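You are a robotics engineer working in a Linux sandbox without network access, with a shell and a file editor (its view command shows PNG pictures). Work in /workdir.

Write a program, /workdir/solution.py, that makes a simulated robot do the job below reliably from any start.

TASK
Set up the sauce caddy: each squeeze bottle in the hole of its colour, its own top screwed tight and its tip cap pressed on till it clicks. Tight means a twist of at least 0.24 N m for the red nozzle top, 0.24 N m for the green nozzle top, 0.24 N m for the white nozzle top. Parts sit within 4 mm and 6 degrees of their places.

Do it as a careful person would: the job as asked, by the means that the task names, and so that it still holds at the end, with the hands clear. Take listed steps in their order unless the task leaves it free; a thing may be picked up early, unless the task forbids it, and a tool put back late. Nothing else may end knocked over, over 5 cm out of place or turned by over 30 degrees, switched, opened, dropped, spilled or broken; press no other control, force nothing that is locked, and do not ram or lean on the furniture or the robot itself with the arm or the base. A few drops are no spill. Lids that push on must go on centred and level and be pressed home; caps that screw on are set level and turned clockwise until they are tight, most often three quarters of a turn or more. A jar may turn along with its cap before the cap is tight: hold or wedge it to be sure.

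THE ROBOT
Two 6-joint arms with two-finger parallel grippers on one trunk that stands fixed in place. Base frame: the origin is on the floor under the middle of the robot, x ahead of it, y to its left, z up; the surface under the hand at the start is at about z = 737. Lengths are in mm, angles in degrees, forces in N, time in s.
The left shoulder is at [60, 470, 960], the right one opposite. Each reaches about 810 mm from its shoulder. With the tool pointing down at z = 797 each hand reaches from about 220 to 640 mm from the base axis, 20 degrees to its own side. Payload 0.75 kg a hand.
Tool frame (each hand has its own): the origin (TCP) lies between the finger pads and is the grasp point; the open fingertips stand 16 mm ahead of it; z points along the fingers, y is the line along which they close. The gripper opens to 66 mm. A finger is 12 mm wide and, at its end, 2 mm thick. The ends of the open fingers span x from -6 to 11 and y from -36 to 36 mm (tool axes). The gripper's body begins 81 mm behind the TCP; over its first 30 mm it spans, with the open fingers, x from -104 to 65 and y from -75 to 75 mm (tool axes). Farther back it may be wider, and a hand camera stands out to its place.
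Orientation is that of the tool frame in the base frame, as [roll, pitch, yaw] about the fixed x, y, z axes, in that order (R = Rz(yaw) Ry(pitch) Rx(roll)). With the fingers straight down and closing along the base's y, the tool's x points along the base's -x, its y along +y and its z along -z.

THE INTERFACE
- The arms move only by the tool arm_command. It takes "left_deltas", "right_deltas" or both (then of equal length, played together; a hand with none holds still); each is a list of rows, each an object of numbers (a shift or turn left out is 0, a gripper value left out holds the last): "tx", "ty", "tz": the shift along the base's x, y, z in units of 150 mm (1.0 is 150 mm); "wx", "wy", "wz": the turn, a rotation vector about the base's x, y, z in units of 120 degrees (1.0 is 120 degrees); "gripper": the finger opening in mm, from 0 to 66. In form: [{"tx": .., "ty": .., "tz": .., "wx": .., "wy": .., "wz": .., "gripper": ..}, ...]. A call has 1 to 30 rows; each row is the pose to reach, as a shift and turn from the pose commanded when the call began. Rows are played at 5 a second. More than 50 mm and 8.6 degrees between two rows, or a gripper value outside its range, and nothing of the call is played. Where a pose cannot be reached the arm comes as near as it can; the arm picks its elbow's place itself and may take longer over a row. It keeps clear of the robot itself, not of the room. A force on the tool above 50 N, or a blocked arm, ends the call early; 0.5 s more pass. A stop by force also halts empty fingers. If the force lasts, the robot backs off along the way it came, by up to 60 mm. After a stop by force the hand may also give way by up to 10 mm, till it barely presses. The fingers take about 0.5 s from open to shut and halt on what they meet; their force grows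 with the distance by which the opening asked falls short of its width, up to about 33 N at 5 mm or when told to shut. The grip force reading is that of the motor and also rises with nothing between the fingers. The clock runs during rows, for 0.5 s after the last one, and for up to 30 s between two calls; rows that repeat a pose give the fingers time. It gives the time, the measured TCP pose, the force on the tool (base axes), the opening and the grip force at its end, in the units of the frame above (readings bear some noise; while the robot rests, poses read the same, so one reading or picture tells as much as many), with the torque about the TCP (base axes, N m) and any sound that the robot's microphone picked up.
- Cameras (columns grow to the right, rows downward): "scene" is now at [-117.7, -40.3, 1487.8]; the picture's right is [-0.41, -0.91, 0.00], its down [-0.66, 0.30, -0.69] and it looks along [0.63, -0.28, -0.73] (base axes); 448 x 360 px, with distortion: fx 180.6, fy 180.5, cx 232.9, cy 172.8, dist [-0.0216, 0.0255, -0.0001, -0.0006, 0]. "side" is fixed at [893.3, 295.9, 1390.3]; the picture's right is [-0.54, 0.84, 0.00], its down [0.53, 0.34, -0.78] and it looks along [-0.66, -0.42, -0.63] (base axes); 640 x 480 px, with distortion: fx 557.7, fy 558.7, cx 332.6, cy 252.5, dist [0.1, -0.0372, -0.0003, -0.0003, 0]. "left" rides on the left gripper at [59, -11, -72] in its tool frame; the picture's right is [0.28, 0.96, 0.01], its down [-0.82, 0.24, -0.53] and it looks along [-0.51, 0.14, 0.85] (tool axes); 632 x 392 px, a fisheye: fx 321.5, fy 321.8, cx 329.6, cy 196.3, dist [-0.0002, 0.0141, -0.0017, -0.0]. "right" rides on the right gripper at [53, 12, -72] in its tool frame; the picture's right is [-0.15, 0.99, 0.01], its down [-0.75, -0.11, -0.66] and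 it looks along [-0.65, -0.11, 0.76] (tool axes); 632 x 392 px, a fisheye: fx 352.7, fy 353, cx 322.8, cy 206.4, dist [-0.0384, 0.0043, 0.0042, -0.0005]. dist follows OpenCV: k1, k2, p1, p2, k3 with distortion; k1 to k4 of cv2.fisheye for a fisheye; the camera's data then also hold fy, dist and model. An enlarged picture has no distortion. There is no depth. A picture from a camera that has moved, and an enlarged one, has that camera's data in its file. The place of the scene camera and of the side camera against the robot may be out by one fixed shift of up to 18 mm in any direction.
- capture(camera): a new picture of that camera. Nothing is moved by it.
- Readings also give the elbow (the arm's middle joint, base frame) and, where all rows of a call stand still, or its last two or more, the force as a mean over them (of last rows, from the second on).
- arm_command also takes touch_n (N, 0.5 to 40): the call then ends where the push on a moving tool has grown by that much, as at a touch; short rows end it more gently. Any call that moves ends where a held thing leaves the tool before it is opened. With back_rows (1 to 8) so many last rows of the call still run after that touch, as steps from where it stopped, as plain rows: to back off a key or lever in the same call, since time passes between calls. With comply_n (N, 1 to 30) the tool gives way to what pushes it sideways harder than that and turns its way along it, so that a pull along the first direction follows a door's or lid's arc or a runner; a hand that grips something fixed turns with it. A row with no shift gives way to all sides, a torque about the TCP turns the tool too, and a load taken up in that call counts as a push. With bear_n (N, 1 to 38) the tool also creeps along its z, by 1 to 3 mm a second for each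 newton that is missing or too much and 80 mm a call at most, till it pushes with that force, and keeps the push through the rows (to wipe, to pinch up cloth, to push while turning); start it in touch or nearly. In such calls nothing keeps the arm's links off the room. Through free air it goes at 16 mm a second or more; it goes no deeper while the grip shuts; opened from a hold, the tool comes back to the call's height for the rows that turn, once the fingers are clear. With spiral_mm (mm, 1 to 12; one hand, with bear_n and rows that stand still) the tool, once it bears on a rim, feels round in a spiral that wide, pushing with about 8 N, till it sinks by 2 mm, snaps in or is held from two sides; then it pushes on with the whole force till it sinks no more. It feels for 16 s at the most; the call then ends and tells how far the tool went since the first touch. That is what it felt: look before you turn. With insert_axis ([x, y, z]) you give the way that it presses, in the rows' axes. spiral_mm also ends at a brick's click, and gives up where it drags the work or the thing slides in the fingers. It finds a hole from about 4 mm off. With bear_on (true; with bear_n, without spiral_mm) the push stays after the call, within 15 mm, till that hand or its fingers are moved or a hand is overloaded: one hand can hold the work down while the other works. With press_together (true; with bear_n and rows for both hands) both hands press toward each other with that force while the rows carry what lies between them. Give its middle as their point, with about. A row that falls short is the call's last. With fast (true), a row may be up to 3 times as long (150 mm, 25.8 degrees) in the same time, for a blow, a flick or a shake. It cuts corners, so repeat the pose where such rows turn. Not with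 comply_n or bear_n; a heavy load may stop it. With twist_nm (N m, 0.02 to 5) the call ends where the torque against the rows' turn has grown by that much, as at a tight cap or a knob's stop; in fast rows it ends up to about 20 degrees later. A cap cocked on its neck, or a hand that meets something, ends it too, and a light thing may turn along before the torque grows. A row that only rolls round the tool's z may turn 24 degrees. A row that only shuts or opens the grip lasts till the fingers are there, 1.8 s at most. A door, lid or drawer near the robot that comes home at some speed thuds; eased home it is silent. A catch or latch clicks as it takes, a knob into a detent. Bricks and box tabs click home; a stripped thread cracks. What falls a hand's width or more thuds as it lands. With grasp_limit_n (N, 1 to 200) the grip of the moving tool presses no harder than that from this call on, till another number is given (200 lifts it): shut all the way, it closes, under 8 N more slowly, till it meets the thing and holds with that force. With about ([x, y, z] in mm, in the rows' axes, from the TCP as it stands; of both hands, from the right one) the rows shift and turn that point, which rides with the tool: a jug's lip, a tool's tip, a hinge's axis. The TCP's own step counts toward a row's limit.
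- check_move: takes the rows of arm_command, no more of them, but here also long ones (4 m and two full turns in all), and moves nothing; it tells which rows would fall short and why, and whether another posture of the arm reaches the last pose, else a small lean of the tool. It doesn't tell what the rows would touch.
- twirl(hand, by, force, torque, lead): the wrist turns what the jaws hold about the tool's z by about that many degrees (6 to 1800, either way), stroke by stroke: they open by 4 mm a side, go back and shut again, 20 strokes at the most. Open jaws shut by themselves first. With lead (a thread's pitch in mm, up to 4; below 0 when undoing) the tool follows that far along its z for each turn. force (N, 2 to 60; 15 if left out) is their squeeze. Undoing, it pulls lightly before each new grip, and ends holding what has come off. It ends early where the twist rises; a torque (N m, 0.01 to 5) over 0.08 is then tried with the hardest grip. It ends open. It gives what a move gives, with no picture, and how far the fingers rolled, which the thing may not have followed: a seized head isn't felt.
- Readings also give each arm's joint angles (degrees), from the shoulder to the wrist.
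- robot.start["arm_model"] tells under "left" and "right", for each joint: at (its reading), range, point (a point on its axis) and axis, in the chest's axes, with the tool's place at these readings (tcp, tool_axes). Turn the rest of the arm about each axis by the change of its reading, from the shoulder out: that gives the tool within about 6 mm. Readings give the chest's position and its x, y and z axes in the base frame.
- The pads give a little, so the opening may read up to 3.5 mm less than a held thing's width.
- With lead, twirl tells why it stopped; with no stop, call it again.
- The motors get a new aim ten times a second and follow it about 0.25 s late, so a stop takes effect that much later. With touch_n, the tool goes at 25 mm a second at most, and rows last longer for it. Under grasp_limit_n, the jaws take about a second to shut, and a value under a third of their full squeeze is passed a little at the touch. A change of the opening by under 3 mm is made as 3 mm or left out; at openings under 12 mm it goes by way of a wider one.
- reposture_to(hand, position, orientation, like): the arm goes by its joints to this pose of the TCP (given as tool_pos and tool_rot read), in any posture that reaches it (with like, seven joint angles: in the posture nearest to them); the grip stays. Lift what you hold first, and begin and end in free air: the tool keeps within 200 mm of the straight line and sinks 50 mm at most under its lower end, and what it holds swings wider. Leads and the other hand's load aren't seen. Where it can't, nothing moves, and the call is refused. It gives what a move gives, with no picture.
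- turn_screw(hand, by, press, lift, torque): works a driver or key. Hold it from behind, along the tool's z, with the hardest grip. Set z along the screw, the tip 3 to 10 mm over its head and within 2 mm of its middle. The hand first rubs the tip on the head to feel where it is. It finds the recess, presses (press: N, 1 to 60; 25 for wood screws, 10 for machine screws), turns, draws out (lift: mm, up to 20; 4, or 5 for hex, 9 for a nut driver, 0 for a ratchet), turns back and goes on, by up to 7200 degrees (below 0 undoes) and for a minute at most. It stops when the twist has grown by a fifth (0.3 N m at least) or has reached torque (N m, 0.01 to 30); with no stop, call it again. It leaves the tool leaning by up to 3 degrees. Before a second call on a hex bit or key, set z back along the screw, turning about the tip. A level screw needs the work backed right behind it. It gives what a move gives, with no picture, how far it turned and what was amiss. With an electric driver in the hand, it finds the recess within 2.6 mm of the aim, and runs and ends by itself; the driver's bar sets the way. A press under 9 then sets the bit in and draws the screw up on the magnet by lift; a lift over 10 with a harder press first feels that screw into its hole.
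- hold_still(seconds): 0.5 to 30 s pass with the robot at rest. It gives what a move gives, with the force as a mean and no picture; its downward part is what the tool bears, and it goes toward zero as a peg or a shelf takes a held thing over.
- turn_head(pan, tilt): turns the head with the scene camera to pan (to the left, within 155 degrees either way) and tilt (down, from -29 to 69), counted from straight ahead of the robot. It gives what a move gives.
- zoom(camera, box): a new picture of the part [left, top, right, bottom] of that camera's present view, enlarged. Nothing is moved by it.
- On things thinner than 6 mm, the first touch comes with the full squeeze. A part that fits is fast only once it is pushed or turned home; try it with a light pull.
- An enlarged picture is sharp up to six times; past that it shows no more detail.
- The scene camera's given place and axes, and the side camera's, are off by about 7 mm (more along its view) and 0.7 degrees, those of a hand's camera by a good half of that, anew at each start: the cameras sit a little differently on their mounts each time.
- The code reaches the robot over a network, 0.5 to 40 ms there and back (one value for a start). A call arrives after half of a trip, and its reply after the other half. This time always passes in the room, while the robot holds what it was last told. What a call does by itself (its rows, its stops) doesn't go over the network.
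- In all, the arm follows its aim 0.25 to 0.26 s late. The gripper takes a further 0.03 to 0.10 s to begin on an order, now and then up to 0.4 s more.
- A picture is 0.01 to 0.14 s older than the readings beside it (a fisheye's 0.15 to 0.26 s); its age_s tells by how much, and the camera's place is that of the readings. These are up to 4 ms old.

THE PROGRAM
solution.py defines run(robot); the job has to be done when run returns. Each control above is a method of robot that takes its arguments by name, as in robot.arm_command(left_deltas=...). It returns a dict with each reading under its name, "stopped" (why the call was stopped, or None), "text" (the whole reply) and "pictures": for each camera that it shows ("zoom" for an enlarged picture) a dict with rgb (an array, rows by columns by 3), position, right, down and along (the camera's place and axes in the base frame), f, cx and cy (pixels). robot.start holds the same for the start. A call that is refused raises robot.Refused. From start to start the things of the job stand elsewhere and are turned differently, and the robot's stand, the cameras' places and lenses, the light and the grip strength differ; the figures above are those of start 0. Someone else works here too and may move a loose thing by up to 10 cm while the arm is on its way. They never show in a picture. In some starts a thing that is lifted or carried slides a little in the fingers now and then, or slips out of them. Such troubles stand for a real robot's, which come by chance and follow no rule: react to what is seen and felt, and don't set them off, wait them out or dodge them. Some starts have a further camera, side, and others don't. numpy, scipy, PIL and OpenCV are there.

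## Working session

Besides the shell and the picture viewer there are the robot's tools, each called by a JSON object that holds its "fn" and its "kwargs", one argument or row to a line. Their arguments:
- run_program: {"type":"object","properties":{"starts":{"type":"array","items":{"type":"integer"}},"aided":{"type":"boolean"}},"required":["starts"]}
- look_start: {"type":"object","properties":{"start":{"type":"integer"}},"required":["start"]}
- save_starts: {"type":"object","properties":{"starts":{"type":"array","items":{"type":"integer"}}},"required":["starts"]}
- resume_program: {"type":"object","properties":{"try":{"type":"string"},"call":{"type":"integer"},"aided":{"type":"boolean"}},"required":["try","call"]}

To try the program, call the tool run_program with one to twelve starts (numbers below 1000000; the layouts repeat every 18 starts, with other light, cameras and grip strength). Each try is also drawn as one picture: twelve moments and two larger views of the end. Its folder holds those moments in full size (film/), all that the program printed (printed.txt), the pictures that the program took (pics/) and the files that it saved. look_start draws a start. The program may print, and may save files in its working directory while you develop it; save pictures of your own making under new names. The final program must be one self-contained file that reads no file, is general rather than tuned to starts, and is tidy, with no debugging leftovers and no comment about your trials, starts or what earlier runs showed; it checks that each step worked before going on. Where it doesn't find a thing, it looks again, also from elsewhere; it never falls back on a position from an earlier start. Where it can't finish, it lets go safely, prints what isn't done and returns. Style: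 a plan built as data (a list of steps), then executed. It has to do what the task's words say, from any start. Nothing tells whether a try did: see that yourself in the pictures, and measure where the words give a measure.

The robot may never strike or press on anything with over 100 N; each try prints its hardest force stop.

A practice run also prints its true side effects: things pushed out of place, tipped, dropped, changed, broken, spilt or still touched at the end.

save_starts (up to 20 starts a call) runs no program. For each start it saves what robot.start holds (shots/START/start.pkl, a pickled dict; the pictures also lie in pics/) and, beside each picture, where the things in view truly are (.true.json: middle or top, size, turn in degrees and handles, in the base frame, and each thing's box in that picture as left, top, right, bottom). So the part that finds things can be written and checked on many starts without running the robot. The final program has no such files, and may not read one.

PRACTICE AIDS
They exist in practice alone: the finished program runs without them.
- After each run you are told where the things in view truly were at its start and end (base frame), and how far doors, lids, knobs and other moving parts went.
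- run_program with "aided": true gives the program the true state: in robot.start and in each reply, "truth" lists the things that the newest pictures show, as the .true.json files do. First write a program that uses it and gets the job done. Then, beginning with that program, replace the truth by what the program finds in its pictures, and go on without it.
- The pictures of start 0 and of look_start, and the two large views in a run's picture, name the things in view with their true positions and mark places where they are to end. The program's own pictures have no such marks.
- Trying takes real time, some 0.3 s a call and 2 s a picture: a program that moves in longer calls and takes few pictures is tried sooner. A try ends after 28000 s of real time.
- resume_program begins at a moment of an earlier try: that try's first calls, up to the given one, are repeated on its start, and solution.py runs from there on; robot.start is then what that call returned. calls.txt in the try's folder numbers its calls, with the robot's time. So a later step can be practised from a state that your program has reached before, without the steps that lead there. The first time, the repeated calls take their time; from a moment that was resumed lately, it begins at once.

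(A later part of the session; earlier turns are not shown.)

```bash
cd /workdir && cat dev/src/70_plan.py dev/src/dbg.py dev/xlib.py dev/build.sh dev/e9.py dev/e11.py dev/util.py dev/mock.py
```

```text
# ---------------------------------------------------------------- room to move

class Solid:
    """A box, or a cylinder about z, between two corners in some frame."""

    def __init__(self, frame, low, high, round_=False):
        self.pose = frame @ Pose(np.add(low, high) / 2)
        self.half, self.round = np.abs(np.subtract(high, low)) / 2, round_

    def distance(self, points):
        local = np.abs((points - self.pose.p) @ self.pose.R)
        over = local - self.half
        if self.round:
            over[..., 0], over[..., 1] = np.hypot(local[..., 0], local[..., 1]) - self.half[0], -1e3
        return np.linalg.norm(np.maximum(over, 0), axis=-1) + np.minimum(over.max(-1), 0)


def skin(low, high, spacing):
    """Points all over the surface of a box."""
    grid = np.array(list(product(*[np.linspace(a, b, int((b - a) / spacing) + 2) for a, b in zip(low, high)])))
    return grid[((grid == low) | (grid == high)).any(1)]


class Planner(Rig):
    """Finds postures and ways that keep the arms clear of everything."""
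    BODY = [((-42, -76, -120), (32, 76, -78)), ((-112, -24, -138), (-42, 24, -92)), ((32, -26, -110), (68, 26, -60)),
            ((-44, -48, -230), (44, 48, -120))]
    FOREARM = (-36, -40, -30), (36, 40, 300)
    BODY_POINTS, FOREARM_POINTS = np.vstack([skin(*box, 30) for box in BODY]), skin(*FOREARM, 45)
    FINGER_POINTS = np.linspace(Rig.FINGER[:-4], Rig.FINGER[4:], 3).reshape(-1, 3)

    def __init__(self, robot):
        super().__init__(robot)
        self.fixtures = [Solid(Pose(), (-400, -800, 0), (140, 800, 845))]
        self.fixtures += [Solid(Pose(arm.shoulder), (-90, -90, -200), (90, 90, 50), True) for arm in self.arms]
        self.home = {arm: arm.postures(Pose([300, 430 * arm.sign, 1130], pointing(-10 * arm.sign, 0)))[0]
                     for arm in self.arms}

    def carried(self, thing, item):
        return thing is item or thing.parent is item or (isinstance(thing.parent, Thing)
                                                         and self.carried(thing.parent, item))

    def arm_solids(self, arm, q, opening):
        _, fore, tool = (Pose(*link) for link in arm.links(q))
        solids = [Solid(tool, *box) for box in self.BODY] + [Solid(fore, *self.FOREARM)]
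        for near, side in product((0, 4, 8), ([1, 1, 1], [1, -1, 1])):
            corners = (self.FINGER[near:near + 8] + Y * opening / 2) * side
            solids.append(Solid(tool, corners.min(0), corners.max(0)))
        return solids

    def obstacles(self, arm, without=()):
        """All that the arm could run into, but for some things (with what they carry) or the other arm."""
        solids = list(self.fixtures)
        for thing in self.things:
            if thing.known and not any(self.carried(thing, item) for item in (arm, *without)):
                solids += [Solid(self.pose(thing), *solid) for solid in thing.shape.solids]
        for other in self.arms:
            if other is not arm and other not in without:
                solids += self.arm_solids(other, self.posture(other), other.opening)
        return solids

    def load(self, arm):
        """Points on what the hand holds, in its own frame."""
        return np.vstack([np.zeros((0, 3))] + [(self.pose(arm).inv @ self.pose(thing))(thing.shape.hull)
                                               for thing in self.things if thing.known and self.carried(thing, arm)])

    def room(self, arm, postures, solids, opening=None, load=()):
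        """For each posture, how near the arm and its load come to any of the solids."""
        finger = self.FINGER_POINTS + Y * (arm.opening if opening is None else opening) / 2
        hand = np.vstack([self.BODY_POINTS, finger, finger * [1, -1, 1], np.reshape(load, (-1, 3))])
        _, fore, tool = arm.links(np.atleast_2d(postures))
        points = np.concatenate([local @ R.transpose(0, 2, 1) + p[:, None]
                                 for local, (p, R) in ((hand, tool), (self.FOREARM_POINTS, fore))], 1)
        least = np.full(len(points), 60.0)
        for solid in solids:
            near = solid.distance(tool[0] - 90 * tool[1][..., 2]) < 330
            near |= solid.distance(fore[0] + 150 * fore[1][..., 2]) < 230
            if near.any():
                least[near] = np.minimum(least[near], solid.distance(points[near]).min(1))
        return least

    def options(self, arm, pose, margin=6.0):
        """The usable postures for a pose, each with a measure of how awkward it is."""
        return [(q, max(0, 22 - abs(q[4])) + max(0, abs(q[3]) - 60) / 8 + max(0, abs(q[5]) - 100) / 15
                 + max(0, 42 - q[2]) / 2)
                for q in arm.postures(pose, margin) if abs(q[3]) < 110 and abs(q[4]) > 10]

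    def route(self, arm, goal, wanted=30.0):
        """Postures on a way to the goal that keeps `wanted` clear, or as nearly as its ends allow."""
        start, solids, load = self.posture(arm), self.obstacles(arm), self.load(arm)
        ends = self.room(arm, [start, goal], solids, load=load)
        rise, rng = np.array([0, -1, 0, 0, 1, 0]), np.random.default_rng(0)
        ways = [[start + a * rise, goal + b * rise]
                for a, b in sorted(product((0, 7, 15, 25), repeat=2), key=sum)]
        ways += [[start + a * rise, self.home[arm], goal + b * rise] for a, b in product((0, 10, 25), repeat=2)]
        ways += [[q + rng.normal(size=6) * [10, 8, 12, 10, 15, 15] + 12 * rise for q in (start, goal)]
                 for _ in range(60)]
        best = -math.inf, None
        for vias in ways:
            path = [start]
            for q in [np.clip(q, arm.LOW + 15, arm.HIGH - 15) if np.abs(q - start).max() * np.abs(q - goal).max() > 0
                      else q for q in vias] + [goal]:
                count = math.ceil(np.abs((q - path[-1]) / [2.5, 2.5, 3.5, 6, 6, 7]).max())
                path += list(np.linspace(path[-1], q, count + 1)[1:])
            tcp = arm.links(path)[2][0]
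            needed = np.minimum(wanted, np.minimum(*[end - 3 + 0.15 * np.linalg.norm(tcp - tcp[i], axis=1)
                                                     for end, i in zip(ends, (0, -1))]))
            spare = (self.room(arm, path, solids, load=load) - needed).min()
            best = max(best, (spare, path), key=lambda item: item[0])
            if spare >= 0:
                break
        if best[0] < -0.4 * wanted:
            raise Trouble(f"the {arm.side} arm finds no clear way")
        return best[1][1:] or [goal]

    def travel(self, arm, goal):
        reply = self.follow(arm, self.route(arm, goal))
        if np.abs(self.posture(arm) - goal).max() > 12 and not reply["stopped"]:
            q = goal - self.error(arm)
            reply = self.call("reposture_to", hand=arm.side, position=list(arm.tool(q).p),
                              orientation=to_angles(arm.tool(q).R), like=list(np.insert(q * arm.signs, 2, 0)))
            arm.lead = np.zeros(6)
        if not reply["stopped"] and 5 < norm(self.pose(arm).p - arm.tool(goal).p) < 50:
            reply = self.follow(arm, [goal])
        if reply["stopped"] or norm(self.pose(arm).p - arm.tool(goal).p) > 25:
            raise Trouble(f"the {arm.side} arm was held up on its way")

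    def park(self, arm):
        if np.abs(self.posture(arm) - self.home[arm]).max() > 8:
            self.travel(arm, self.home[arm])

    def choose(self, arm, candidates, solids, opening, least=3.0, load=()):
        """Of (cost, poses in a row) the cheapest that can be passed with room to spare: (cost, postures) or None."""
        ranked = []
        for cost, poses in candidates:
            for q, awkward in self.options(arm, poses[0]):
                ranked.append((cost + awkward, q, poses))
        best = None
        for cost, q, poses in sorted(ranked, key=lambda item: item[0]):
            if best and cost >= best[0]:
                break
            row = [q]
            for pose in poses[1:]:
                row.append(arm.nearest(pose, row[-1], 5))
                if row[-1] is None or np.abs(row[-1] - row[-2]).max() > 50:
                    break
            else:
                between = np.linspace(row[:-1] or row, row[1:] or row, 4).reshape(-1, 6)
                room = self.room(arm, between, solids, opening, load).min()
                cost += max(0, least + 12 - room) * 1.5
                if room >= least and (not best or cost < best[0]):
                    best = cost, row
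        return best


# ---- dev only
import pickle, time
np.set_printoptions(precision=2, suppress=True, linewidth=200)
class Logged:
    def __init__(s, robot):
        s.robot, s.start, s.Refused = robot, robot.start, robot.Refused; s.state = {}; s.truth = {}; s.n = 0; s.rec('start', {}, robot.start)
    def rec(s, name, kw, r):
        s.state.update({k: v for k, v in r.items() if k.startswith(('left', 'right', 'time'))})
        s.truth.update({t['name']: t for t in r.get('truth') or []}); s.last_truth = {t['name']: t for t in r.get('truth') or []}
        d = {k: v for k, v in r.items() if k != 'pictures'}
        d['pictures'] = {c: {k: (cv2.imencode('.png', v[..., ::-1])[1] if k == 'rgb' else v) for k, v in p.items()} for c, p in r.get('pictures', {}).items()}
        d['state'] = dict(s.state)
        with open('log.pkl', 'ab') as f: pickle.dump((name, kw, d), f)
    def __getattr__(s, name):
        def f(**kw):
            s.n += 1; r = getattr(s.robot, name)(**kw); s.rec(name, kw, r)
            ex = [l for l in r['text'].split('\n') if l and not l.startswith(('left_', 'right_', 'chest', 'head', 'time_s', 'left joints', 'right joints'))] if name not in ('zoom', 'capture') else []
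            if r.get('stopped') or ex: LOG('  #%d' % s.n, name, r.get('stopped'), ex)
            return r
        return f
def LOG(*a):
    with open('log.txt', 'a') as f: print(*a, file=f)
_locate, _observe, _measure = locate, Belief.observe, Rig.measure
DBG = {}
def locate(*a):
    DBG['args'] = a; DBG['fit'] = _locate(*a); return DBG['fit']
def observe(s, *a):
    DBG['surprise'] = _observe(s, *a); return DBG['surprise']
Belief.observe = observe
def measure(s, view, shape, colour, where, *a, **k):
    DBG['surprise'] = -1; t0 = time.process_time(); r = _measure(s, view, shape, colour, where, *a, **k); f = DBG['fit']; guess = DBG['args'][3]
    DBG['k'] = DBG.get('k', 0) + 1; nm = next((t.name for t in s.things if t.shape is shape and t.colour == colour), type(shape).__name__)
    im = np.ascontiguousarray(view.rgb[..., ::-1]); im[cv2.morphologyEx(view.blocked, cv2.MORPH_GRADIENT, np.ones((2, 2))) > 0] = 255, 0, 255
    for pose, col, rad in ((guess, (255, 100, 0), 6), (f.pose, (0, 255, 255) if r else (0, 0, 255), 10)):
        px = view.trace(shape.contour(pose, view.eye), DBG['args'][5])[1]
        for u in px[view.shows(px)]: cv2.circle(im, (int(u[0] * 8), int(u[1] * 8)), rad, col, -1, cv2.LINE_AA, 3)
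    txt = 'v%03d #%d %s %s %s %.2f n%d s%.1f' % (DBG['k'], s.robot.n, view.arm.side if view.arm else 'scene', nm, 'ok' if r else 'FAIL', f.score, f.count, DBG['surprise'])
    cv2.putText(im, txt, (4, 20), 0, .6, (0, 0, 0), 4); cv2.putText(im, txt, (4, 20), 0, .6, (255, 255, 0), 1); cv2.imwrite('v%03d.jpg' % DBG['k'], im)
    with open('fits.pkl', 'ab') as fh:
        pickle.dump(dict(k=DBG['k'], n=s.robot.n, name=nm, colour=colour, cam=(view.pose.p, view.pose.R), guess=(guess.p, guess.R), fit=(f.pose.p, f.pose.R), doubt=DBG['args'][4], score=f.score, ok=bool(r),
                         blocked=cv2.imencode('.png', view.blocked)[1], covers=[(next((n for n, v in globals().items() if v is sh), None), p.p, p.R) for sh, p in DBG['args'][5]], turns=DBG['args'][6],
                         shape=next((n for n, v in globals().items() if v is shape), None)), fh)
    LOG('   ', txt, 'moved', centred(shape, guess).gap(centred(shape, f.pose)).round(1), 'd%.0f' % norm(f.pose(shape.middle) - view.eye), '%.1fs' % (time.process_time() - t0))
    return r
Rig.measure = measure

_settle=Rig.settle
def settle(s,arm,pose,across,along,tilt,axis=None,point=(0,0,0),tries=6):
    n0=s.robot.n; g0=(s.pose(arm)@Pose(point)).gap(pose@Pose(point)); r=_settle(s,arm,pose,across,along,tilt,axis,point,tries)
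    LOG('    settle',arm.side,(across,along,tilt),g0[:3].round(1),'->',(s.pose(arm)@Pose(point)).gap(pose@Pose(point)).round(1),'in',s.robot.n-n0,'miss %.1f'%r); return r
Rig.settle=settle
import io, base64, zlib, copy
def _ids(): return {id(v):k for k,v in globals().items() if isinstance(v,(Lathe,Caddy)) or (isinstance(v,type) and v.__module__==Pose.__module__)}
def dump(rig,*more):
    ids=_ids()
    class Pk(pickle.Pickler):
        def persistent_id(s,o): return 'robot' if isinstance(o,Logged) else 'none' if isinstance(o,np.ndarray) and o.size>60000 else ids.get(id(o))
    b=io.BytesIO(); Pk(b).dump((rig,rig.robot.n,rig.robot.truth,DBG.get('k',0))+more); open('ck_%d.txt'%rig.robot.n,'w').write('CK=%r\n'%base64.b64encode(zlib.compress(b.getvalue())))
    LOG('checkpoint',rig.robot.n)
def restore(robot):
    rb=Logged(robot)
    class Up(pickle.Unpickler):
        def persistent_load(s,k): return rb if k=='robot' else None if k=='none' else globals()[k]
    rig,rb.n,rb.truth,DBG['k'],*more=Up(io.BytesIO(zlib.decompress(base64.b64decode(CK)))).load(); return (rig,*more)

NAMES={'bottle':('%s squeeze bottle',BOTTLE),'top':('%s nozzle top',TOP),'cap':('%s tip cap',CAP)}
def from_truth(t,shape):
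    c=np.array(t['centre'],float)
    R=rz(t['yaw'])@ry(90) if shape is CAP else rz(t['yaw'])
    return Pose(c-R@[0,0,t['size'][2]/2],R)
def setup(robot):
    rig=Planner(Logged(robot)); T={}
    for c in('red','green','white'):
        for k,(n,sh) in NAMES.items(): T[c,k]=Thing(n%c,sh,c)
    T['caddy']=Thing('wooden sauce caddy',CADDY); rig.things=list(T.values())
    for t in rig.things:
        if t.name in rig.robot.truth: rig.place(t,from_truth(rig.robot.truth[t.name],t.shape),3,1.5,.6)
    b=rig.robot.truth['yellow drying board']; B=Pose(np.array(b['centre'])+[0,0,5],rz(b['yaw'])); rig.board=B
    rig.fixtures+=[Solid(B,(-2000,-210,-100),(2000,1000,-10)),Solid(B,(-420,-150,-50),(420,150,-2)),Solid(B@Pose([0,172,-10],axis_turn(1,2,-20)),(-340,0,0),(340,200,300))]
    return rig,T
def jmove(rig,arm,pose,q=None,**kw):
    q0=rig.posture(arm); q=arm.nearest(pose,q0) if q is None else q
    n=int(max(np.abs(q-q0).max()/5,norm(arm.tool(q).p-arm.tool(q0).p)/30))+2; t=np.arange(1,n+1)/n; t=.5*t+.25*(1-np.cos(np.pi*t))
    return rig.follow(arm,[q0+s*(q-q0) for s in t],**kw)
def show(rig,arm,tag=''):
    st=rig.robot.state; h=arm.side; P=rig.pose(arm)
    LOG(tag,'#%d'%rig.robot.n,h,'p',P.p.round(1),'z',P.axis.round(3),'F',st[h+'_force'],'T',st[h+'_torque'],'g',st[h+'_grip_width'],st[h+'_grip_force'])
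def cal(rig,arm): LOG('cal',arm.side,rig.belief[arm,'error'],np.sqrt(np.diag(rig.belief.cov))[rig.belief.slots[arm,'error']],'mount',Pose().gap(rig.belief[arm,'mount']))

def calibrate(rig,T):
    for arm in rig.arms: jmove(rig,arm,None,rig.home[arm])
    for arm in rig.arms:
        rig.travel(arm,arm.postures(Pose([330,300*arm.sign,1020],pointing(0,0)))[0]); rig.grip(arm,40); rig.sight_fingers(arm); rig.grip(arm,66)
        c=rig.pose(T['caddy'])(CADDY.middle); az=heading(c-arm.shoulder)
        for daz,roll in[(0,180),(-35,-80),(35,80)]:
            cands=[]
            for tilt,d,far in product(range(10,70,10),(0,-15,15),(280,340)):
                R=pointing(az+daz+d,tilt,roll); cands.append((tilt/10+abs(d)/10+far/100,[Pose(c-R@(arm.mount.p+far*unit([-.4,0,1])),R)]))
            b=rig.choose(arm,cands,rig.obstacles(arm),66,45)
            if b: rig.travel(arm,b[1][0]); rig.sight(arm,T['caddy'])
        cal(rig,arm); rig.park(arm)
def err(rig,thing,tag=''):
    t=rig.robot.last_truth.get(thing.name); P=rig.pose(thing)
    LOG(tag,thing.name,'est',P(thing.shape.middle).round(1),'axis',P.axis.round(3),'true',t and (t['centre'],t['tilt'],t['yaw']))
def pick(rig,arm,thing,R,at,opening,force,back=60,dx=1.5):
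    G=lambda:Pose(rig.pose(thing)(at)-R@[dx,0,0],R)
    rig.grip(arm,opening); rig.travel(arm,rig.options(arm,G()+(-back*R[:,2]))[0][0]); rig.sight(arm,thing); err(rig,thing,'pre')
    rig.glide(arm,G()+(-3*R[:,2])); rig.settle(arm,G(),.8,1.5,1)
    rig.relax(arm); rig.grip(arm,0,grasp_limit_n=force); show(rig,arm,'closed'); rig.hand_over(thing,arm,2,2)
def inhand(rig,thing): P=rig.belief[thing]; LOG('inhand',thing.name,'middle',P(thing.shape.middle),'axis',P.axis.round(3))
def tool_for(rig,thing,p,axis=Z):
    """tool pose that puts the held thing's origin at p with its axis along axis"""
    P=rig.pose(thing); return rig.pose(thing.parent).turned(swing(P.axis,axis),P.p)+(p-P.p)
def snap(rig,point,radius,name):
    for cam in('side','scene'):
        pic=rig.robot.start['pictures'].get(cam)
        if pic is None: continue
        v=View(pic) if cam=='side' else rig.head; u=v.project(point); h=max(radius*v.scale(point),v.size[0]/12)
        try: z=rig.robot.zoom(camera=cam,box=[int(x) for x in(u[0]-h,u[1]-h*.78,u[0]+h,u[1]+h*.78)])['pictures']['zoom']; cv2.imwrite('s_%s_%s.jpg'%(name,cam),z['rgb'][...,::-1]); return
        except Exception as e: LOG('snap',e)
def roll(rig,arm,deg,step=15,wait=1,**kw):
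    z=arm.tool(arm.aim).axis; n=int(math.ceil(abs(deg)/step)); before=arm.q[5]
    r=rig.command(arm,[np.r_[0,0,0,z*deg*min((i+1)/n,1)] for i in range(n+wait)],**kw)
    if r['stopped']: arm.lead=arm.softness(arm.q)[0]
    return r,arm.q[5]-before
#!/bin/bash
# build.sh [exp.py | dbg | final]
cd /workdir
case "$1" in
  final) cat dev/src/[1-9][0-9]_*.py > solution.py ;;
  dbg) cat dev/src/[1-9][0-9]_*.py dev/src/dbg.py dev/src/dbgrun.py > solution.py ;;
  *) cat dev/src/[1-8][0-9]_*.py dev/src/dbg.py "$@" > solution.py ;;
esac
python3 -m py_compile solution.py && wc -l solution.py
def roll(rig,arm,deg,step=15,**kw):
    z=arm.tool(arm.aim).axis; n=int(math.ceil(abs(deg)/step)); before=arm.q[5]
    r=rig.command(arm,[np.r_[0,0,0,z*deg*min((i+1)/n,1)] for i in range(n+1)],**kw)
    if r['stopped']: arm.lead=arm.softness(arm.q)[0]
    return r,arm.q[5]-before
def run(robot):
    rig,T=setup(robot); L,Rr=rig.arms; calibrate(rig,T); bot,top,cap=[T['red',k] for k in('bottle','top','cap')]
    z0=rig.pose(bot).p[2]; W=np.array([335,-70,z0])
    pick(rig,Rr,top,pointing(heading(rig.pose(top).p-Rr.shoulder),0),[0,0,18],62,15,60,0)
    rig.glide(Rr,rig.pose(Rr)+[0,0,60],step=15); rig.sight(Rr,top); inhand(rig,top); err(rig,top,'lifted'); rig.park(Rr)
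    R=pointing(heading(rig.pose(bot).p-L.shoulder),40)
    pick(rig,L,bot,R,[0,0,95],66,15,70); rig.sight(L,bot); inhand(rig,bot)
    rig.glide(L,rig.pose(L)+[0,0,90],step=15); P=tool_for(rig,bot,W+[0,0,90]); P=P.turned(rz(heading(W-L.shoulder)-heading(P.axis)),W)
    rig.travel(L,L.nearest(P,rig.posture(L))); rig.sight(L,bot); inhand(rig,bot); err(rig,bot,'carried')
    rig.glide(L,tool_for(rig,bot,W+[0,0,8]),step=15); rig.glide(L,tool_for(rig,bot,W-[0,0,3]),step=4); show(rig,L,'down'); rig.hand_over(bot,None,1,1); rig.relax(L,66); rig.glide(L,rig.pose(L)+(-70*rig.pose(L).axis),step=15)
    rig.place(bot,Pose(rig.pose(bot).p),2,2,.5); rig.sight(L,bot); err(rig,bot,'placed')
    R=pointing(heading(W-L.shoulder),78)
    pick(rig,L,bot,R,[0,0,75],66,20,70); rig.sight(L,bot); inhand(rig,bot); err(rig,bot,'held')
    neck=lambda h:rig.pose(bot)([0,0,132+h])
    az=heading(W-Rr.shoulder); q=rig.options(Rr,Pose(neck(80),pointing(az,0)))[0][0]; q[5]=-60; rig.travel(Rr,q); rig.sight(Rr,bot); rig.sight(Rr,top); inhand(rig,top); err(rig,bot,'above')
    rig.glide(Rr,tool_for(rig,top,neck(8),rig.pose(bot).axis),step=12); rig.sight(Rr,bot); rig.sight(Rr,top)
    rel=lambda:(rig.pose(bot).inv@rig.pose(top))
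    rig.settle(Rr,tool_for(rig,top,neck(3),rig.pose(bot).axis),.6,2,1); LOG('rel',rel().p,rel().axis.round(3)); dump(rig,T)
    for h in(-4,-8):
        rig.settle(Rr,tool_for(rig,top,neck(h),rig.pose(bot).axis),.6,1.5,1,tries=1); LOG('h',h,'rel',rel().p,rel().axis.round(3)); show(rig,Rr)
    for k in range(9):
        r,d=roll(rig,Rr,120,twist_nm=.3); show(rig,Rr,'rolled %.0f'%d); err(rig,top); err(rig,bot)
        if k==0: rig.hand_over(top,bot,1,1)
        rig.relax(Rr,60); roll(rig,Rr,-60-Rr.q[5],22); rig.unsettle(bot,1,1); rig.unsettle(top,1,1); rig.sight(Rr,top); rig.sight(Rr,bot); LOG('rel',rel().p,rel().axis.round(3))
        if k>=8: break
        P=rig.pose(top); G=Pose(P([0,0,17]),swing(rig.pose(Rr).axis,-Z)@rig.pose(Rr).R); rig.settle(Rr,G,.5,1.5,.8); rig.relax(Rr); rig.grip(Rr,0,grasp_limit_n=30); dump(rig,T)
def run(robot):
    rig,T=restore(robot); L,Rr=rig.arms; bot,top,cap=[T['red',k] for k in('bottle','top','cap')]
    rig.grip(L,0,grasp_limit_n=200); roll(rig,Rr,45)
    for k in range(9):
        r=roll(rig,Rr,3,wait=2)[0]; LOG(r['right_torque'][2],r['left_torque'][2])
        if r['right_torque'][2]-r['left_torque'][2]>.85: break
    rig.grip(Rr,60); rig.relax(Rr); rig.glide(Rr,rig.pose(Rr)+[0,0,50],step=15)
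    rig.glide(L,rig.pose(L)+[0,0,-8]); rig.unsettle(bot,3,2); rig.unsettle(top,2,1); rig.sight(Rr,top); rig.sight(Rr,bot); err(rig,top); err(rig,bot); LOG('rel',rig.belief[top].p)
    rig.grip(Rr,30); c=rig.pose(cap)(CAP.middle); az=heading(c-Rr.shoulder)
    rig.travel(Rr,rig.options(Rr,Pose(c+[0,0,50],pointing(az,0)))[0][0])
    rig.belief.put(cap,rig.pose(cap),[3,3,2,3,3,3]); rig.unsettle(cap,.5,20)
    P=rig.pose(cap); v=rig.picture(Rr,c,25); rig.mask_fingers(v)
    f=locate(v,CAP,'red',P,np.diag([9,9,4,25,25,100]),(),[rz(a) for a in range(0,360,15)]); LOG('cap',f.score,f.pose.axis)
    rig.belief.put(cap,f.pose,[3,3,2,2,2,2]); rig.unsettle(cap,.5,3); rig.sight(Rr,cap); err(rig,cap)
    a=heading(rig.pose(cap).axis); R=pointing(a+180,0)   # camera on the dome side
    G=lambda:Pose(rig.pose(cap)([0,0,10.5])-R@[3.2,0,10],R)
    rig.travel(Rr,rig.options(Rr,G()+[0,0,35])[0][0]); rig.sight(Rr,cap); err(rig,cap); R=pointing(heading(rig.pose(cap).axis)+180,0)
    rig.glide(Rr,G()+[0,0,3]); rig.settle(Rr,G(),1,1,2); rig.relax(Rr); rig.grip(Rr,0,grasp_limit_n=25); show(rig,Rr,'closed'); rig.hand_over(cap,Rr,1.5,4)
    rig.glide(Rr,rig.pose(Rr)+[0,0,60],step=15); rig.sight(Rr,cap); inhand(rig,cap)
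    tip=lambda h:rig.pose(top)([0,0,47+h])
    def goal(h,azim):
        P=tool_for(rig,cap,tip(h),rig.pose(top).axis); return P.turned(turn(rig.pose(top).axis*wrap(azim-heading(P.axis))),tip(h))
    az=heading(tip(0)-Rr.shoulder); dump(rig,T); b=rig.choose(Rr,[(abs(d)/10,[goal(30,az+d),goal(0,az+d)]) for d in range(-90,91,10)],rig.obstacles(Rr,[bot]),14,10); az=heading(Rr.tool(b[1][0]).axis); rig.travel(Rr,b[1][0]); LOG(Rr.q); rig.sight(Rr,top); rig.sight(Rr,cap); inhand(rig,cap); err(rig,top); err(rig,cap)
    rel=lambda:(rig.pose(top).inv@rig.pose(cap))
    rig.glide(Rr,goal(5,az)); rig.sight(Rr,top); rig.sight(Rr,cap); snap(rig,tip(0),40,'hover'); LOG('rel',rel().p,rel().axis.round(3))
    rig.settle(Rr,goal(2,az),.5,1.5,2,Z,rig.belief[cap].p,8); LOG('rel',rel().p,rel().axis.round(3)); err(rig,top); err(rig,cap); snap(rig,tip(0),40,'near'); dump(rig,T)
    q=rig.posture(Rr)
    for k in range(8):
        P0=rig.pose(Rr); rig.follow(Rr,[rig.posture(Rr)+[0,.45,0,0,0,0]]); LOG('rel',rel().p,rel().axis.round(3)); show(rig,Rr); snap(rig,tip(0),40,'down%d'%k); err(rig,top); err(rig,cap)
    rig.unsettle(cap,1,2); rig.sight(Rr,cap); rig.sight(Rr,top); LOG('rel',rel().p,rel().axis.round(3)); dump(rig,T)
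import pickle,sys,glob,time,os
from scipy.optimize import least_squares
for _f in sorted(glob.glob('/workdir/dev/src/[1-8][0-9]_*.py')): exec(compile(open(_f).read(),_f,'exec'))
np.set_printoptions(precision=2,suppress=True,linewidth=200)
def load(run,start='*',pics=True):
    d=glob.glob(f'/workdir/runs/{int(run):03d}_start{start}')[0]; out=[]
    with open(d+'/log.pkl','rb') as f:
        while True:
            try: n,kw,r=pickle.load(f)
            except EOFError: break
            if pics:
                for p in r.get('pictures',{}).values(): p['rgb']=cv2.imdecode(p['rgb'],1)[...,::-1].copy()
            out.append((n,kw,r))
    return out
SG={'left':np.array([-1,1,1,-1,1,-1.]),'right':np.ones(6)}
def rpose(st,h): return Pose(st[h+'_tool_pos'],from_angles(*st[h+'_tool_rot']))
def rq(st,h): return np.delete(np.array(st[h+'_joint angles']),2)*SG[h]
def tpose(truth,name):
    t=next(t for t in truth if t['name']==name); c=np.array(t['centre'])
    return Pose(c-[0,0,t['size'][2]/2],rz(t['yaw']))
def draw(v,shape,pose,im=None,col=(0,255,255),covers=(),r=8):
    im=np.ascontiguousarray(v.rgb[...,::-1]) if im is None else im
    px=v.trace(shape.contour(pose,v.eye),covers)[1]
    for u in px[v.shows(px)]: cv2.circle(im,(int(round(u[0]*8)),int(round(u[1]*8))),r,col,-1,cv2.LINE_AA,3)
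    return im
def label(im,s,y=16): cv2.putText(im,s,(4,y),0,.55,(0,0,0),3); cv2.putText(im,s,(4,y),0,.55,(255,255,0),1); return im
def sheet(ims,cols,w,out='/workdir/dev/m.png'):
    ims=[cv2.resize(a,(w,int(a.shape[0]*w/a.shape[1])),interpolation=cv2.INTER_AREA) for a in ims]; rows=[]
    for i in range(0,len(ims),cols):
        r=ims[i:i+cols]; c=np.zeros((max(a.shape[0] for a in r),w*cols,3),np.uint8)
        for j,a in enumerate(r): c[:a.shape[0],j*w:j*w+w]=a
        rows.append(c)
    cv2.imwrite(out,np.vstack(rows))
def fits(run,start='*'):
    """[(record, View)] of all measured fits of a run"""
    d=glob.glob(f'/workdir/runs/{int(run):03d}_start{start}')[0]; L=load(run,start); out=[]
    with open(d+'/fits.pkl','rb') as f:
        while True:
            try: out.append(pickle.load(f))
            except EOFError: break
    pics=[i for i,(n,kw,r) in enumerate(L) if n in('zoom','capture')]
    first=min(r['n'] for r in out); calls=[l.split() for l in open(d+'/calls.txt')]; off=len(calls)-(len(L)-1)
    res=[]
    for r in out:
        i=r.get('pn',r['n'])-off; P=L[i][2].get('pictures')
        if P: res.append((r,View(list(P.values())[0],Pose(*r['cam'])),L[i][2]))
    return res
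"""kinematic dry run: python3 dev/mock.py START  (no pictures; every sighting succeeds)"""
import sys,os,pickle,json,glob,numpy as np,time
s=int(sys.argv[1]); os.makedirs('/tmp/mock',exist_ok=True); src=open('/workdir/solution.py').read(); os.chdir('/tmp/mock')
for f in glob.glob('*'): os.remove(f)
G={}; exec(compile(src,'/workdir/solution.py','exec'),G); globals().update({k:v for k,v in G.items() if not k.startswith('__')})
st=pickle.load(open(f'/workdir/shots/{s}/start.pkl','rb')); T={}
for f in glob.glob(f'/workdir/shots/{s}/pics/*.true.json'):
    d=json.load(open(f)); T.update({t['name']:t for t in (d if isinstance(d,list) else d.get('things',d))})
st['truth']=list(T.values())
class Fake:
    class Refused(Exception): pass
    def __init__(s): s.start=st; s.r={k:v for k,v in st.items() if k not in('pictures','truth')}; s.r['text']=''; s.r['stopped']=None; s.arms={h:Arm(h,st) for h in('left','right')}; s.q={h:a.q for h,a in s.arms.items()}
    def arm_command(s,**kw):
        for h,a in s.arms.items():
            P0=a.tool(s.q[h]); last=np.zeros(6); rows=kw.get(h+'_deltas',[]); assert len(rows)<=30
            for row in rows:
                d=np.array([row.get(k,0) for k in('tx','ty','tz','wx','wy','wz')])*np.repeat([150,120],3); g=P0.nudged(last).gap(P0.nudged(d)); last=d
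                assert norm(g[:3])<=50 and (norm(g[3:])<=8.6 or norm(g[:3])<1e-6),g
                q=a.nearest(P0.nudged(d),s.q[h],0); s.q[h]=s.q[h] if q is None else q
                if 'gripper' in row: s.r[h+'_grip_width']=row['gripper']
            P=a.tool(s.q[h]); s.r[h+'_tool_pos']=list(P.p); s.r[h+'_tool_rot']=to_angles(P.R); s.r[h+'_joint angles']=list(np.insert(s.q[h]*a.signs,2,0))
        return dict(s.r)
    def __getattr__(s,n): return lambda **kw: dict(s.r,pictures={'zoom':st['pictures']['scene']})
Arm.softness=lambda s,q:(np.zeros(6),np.zeros(6))
Rig.sight=lambda s,*a,**k:True; Rig.sight_fingers=lambda s,*a,**k:True; G['snap']=lambda *a:None
t=time.time(); G['run'](Fake()); print('done %.1fs'%(time.time()-t))
```

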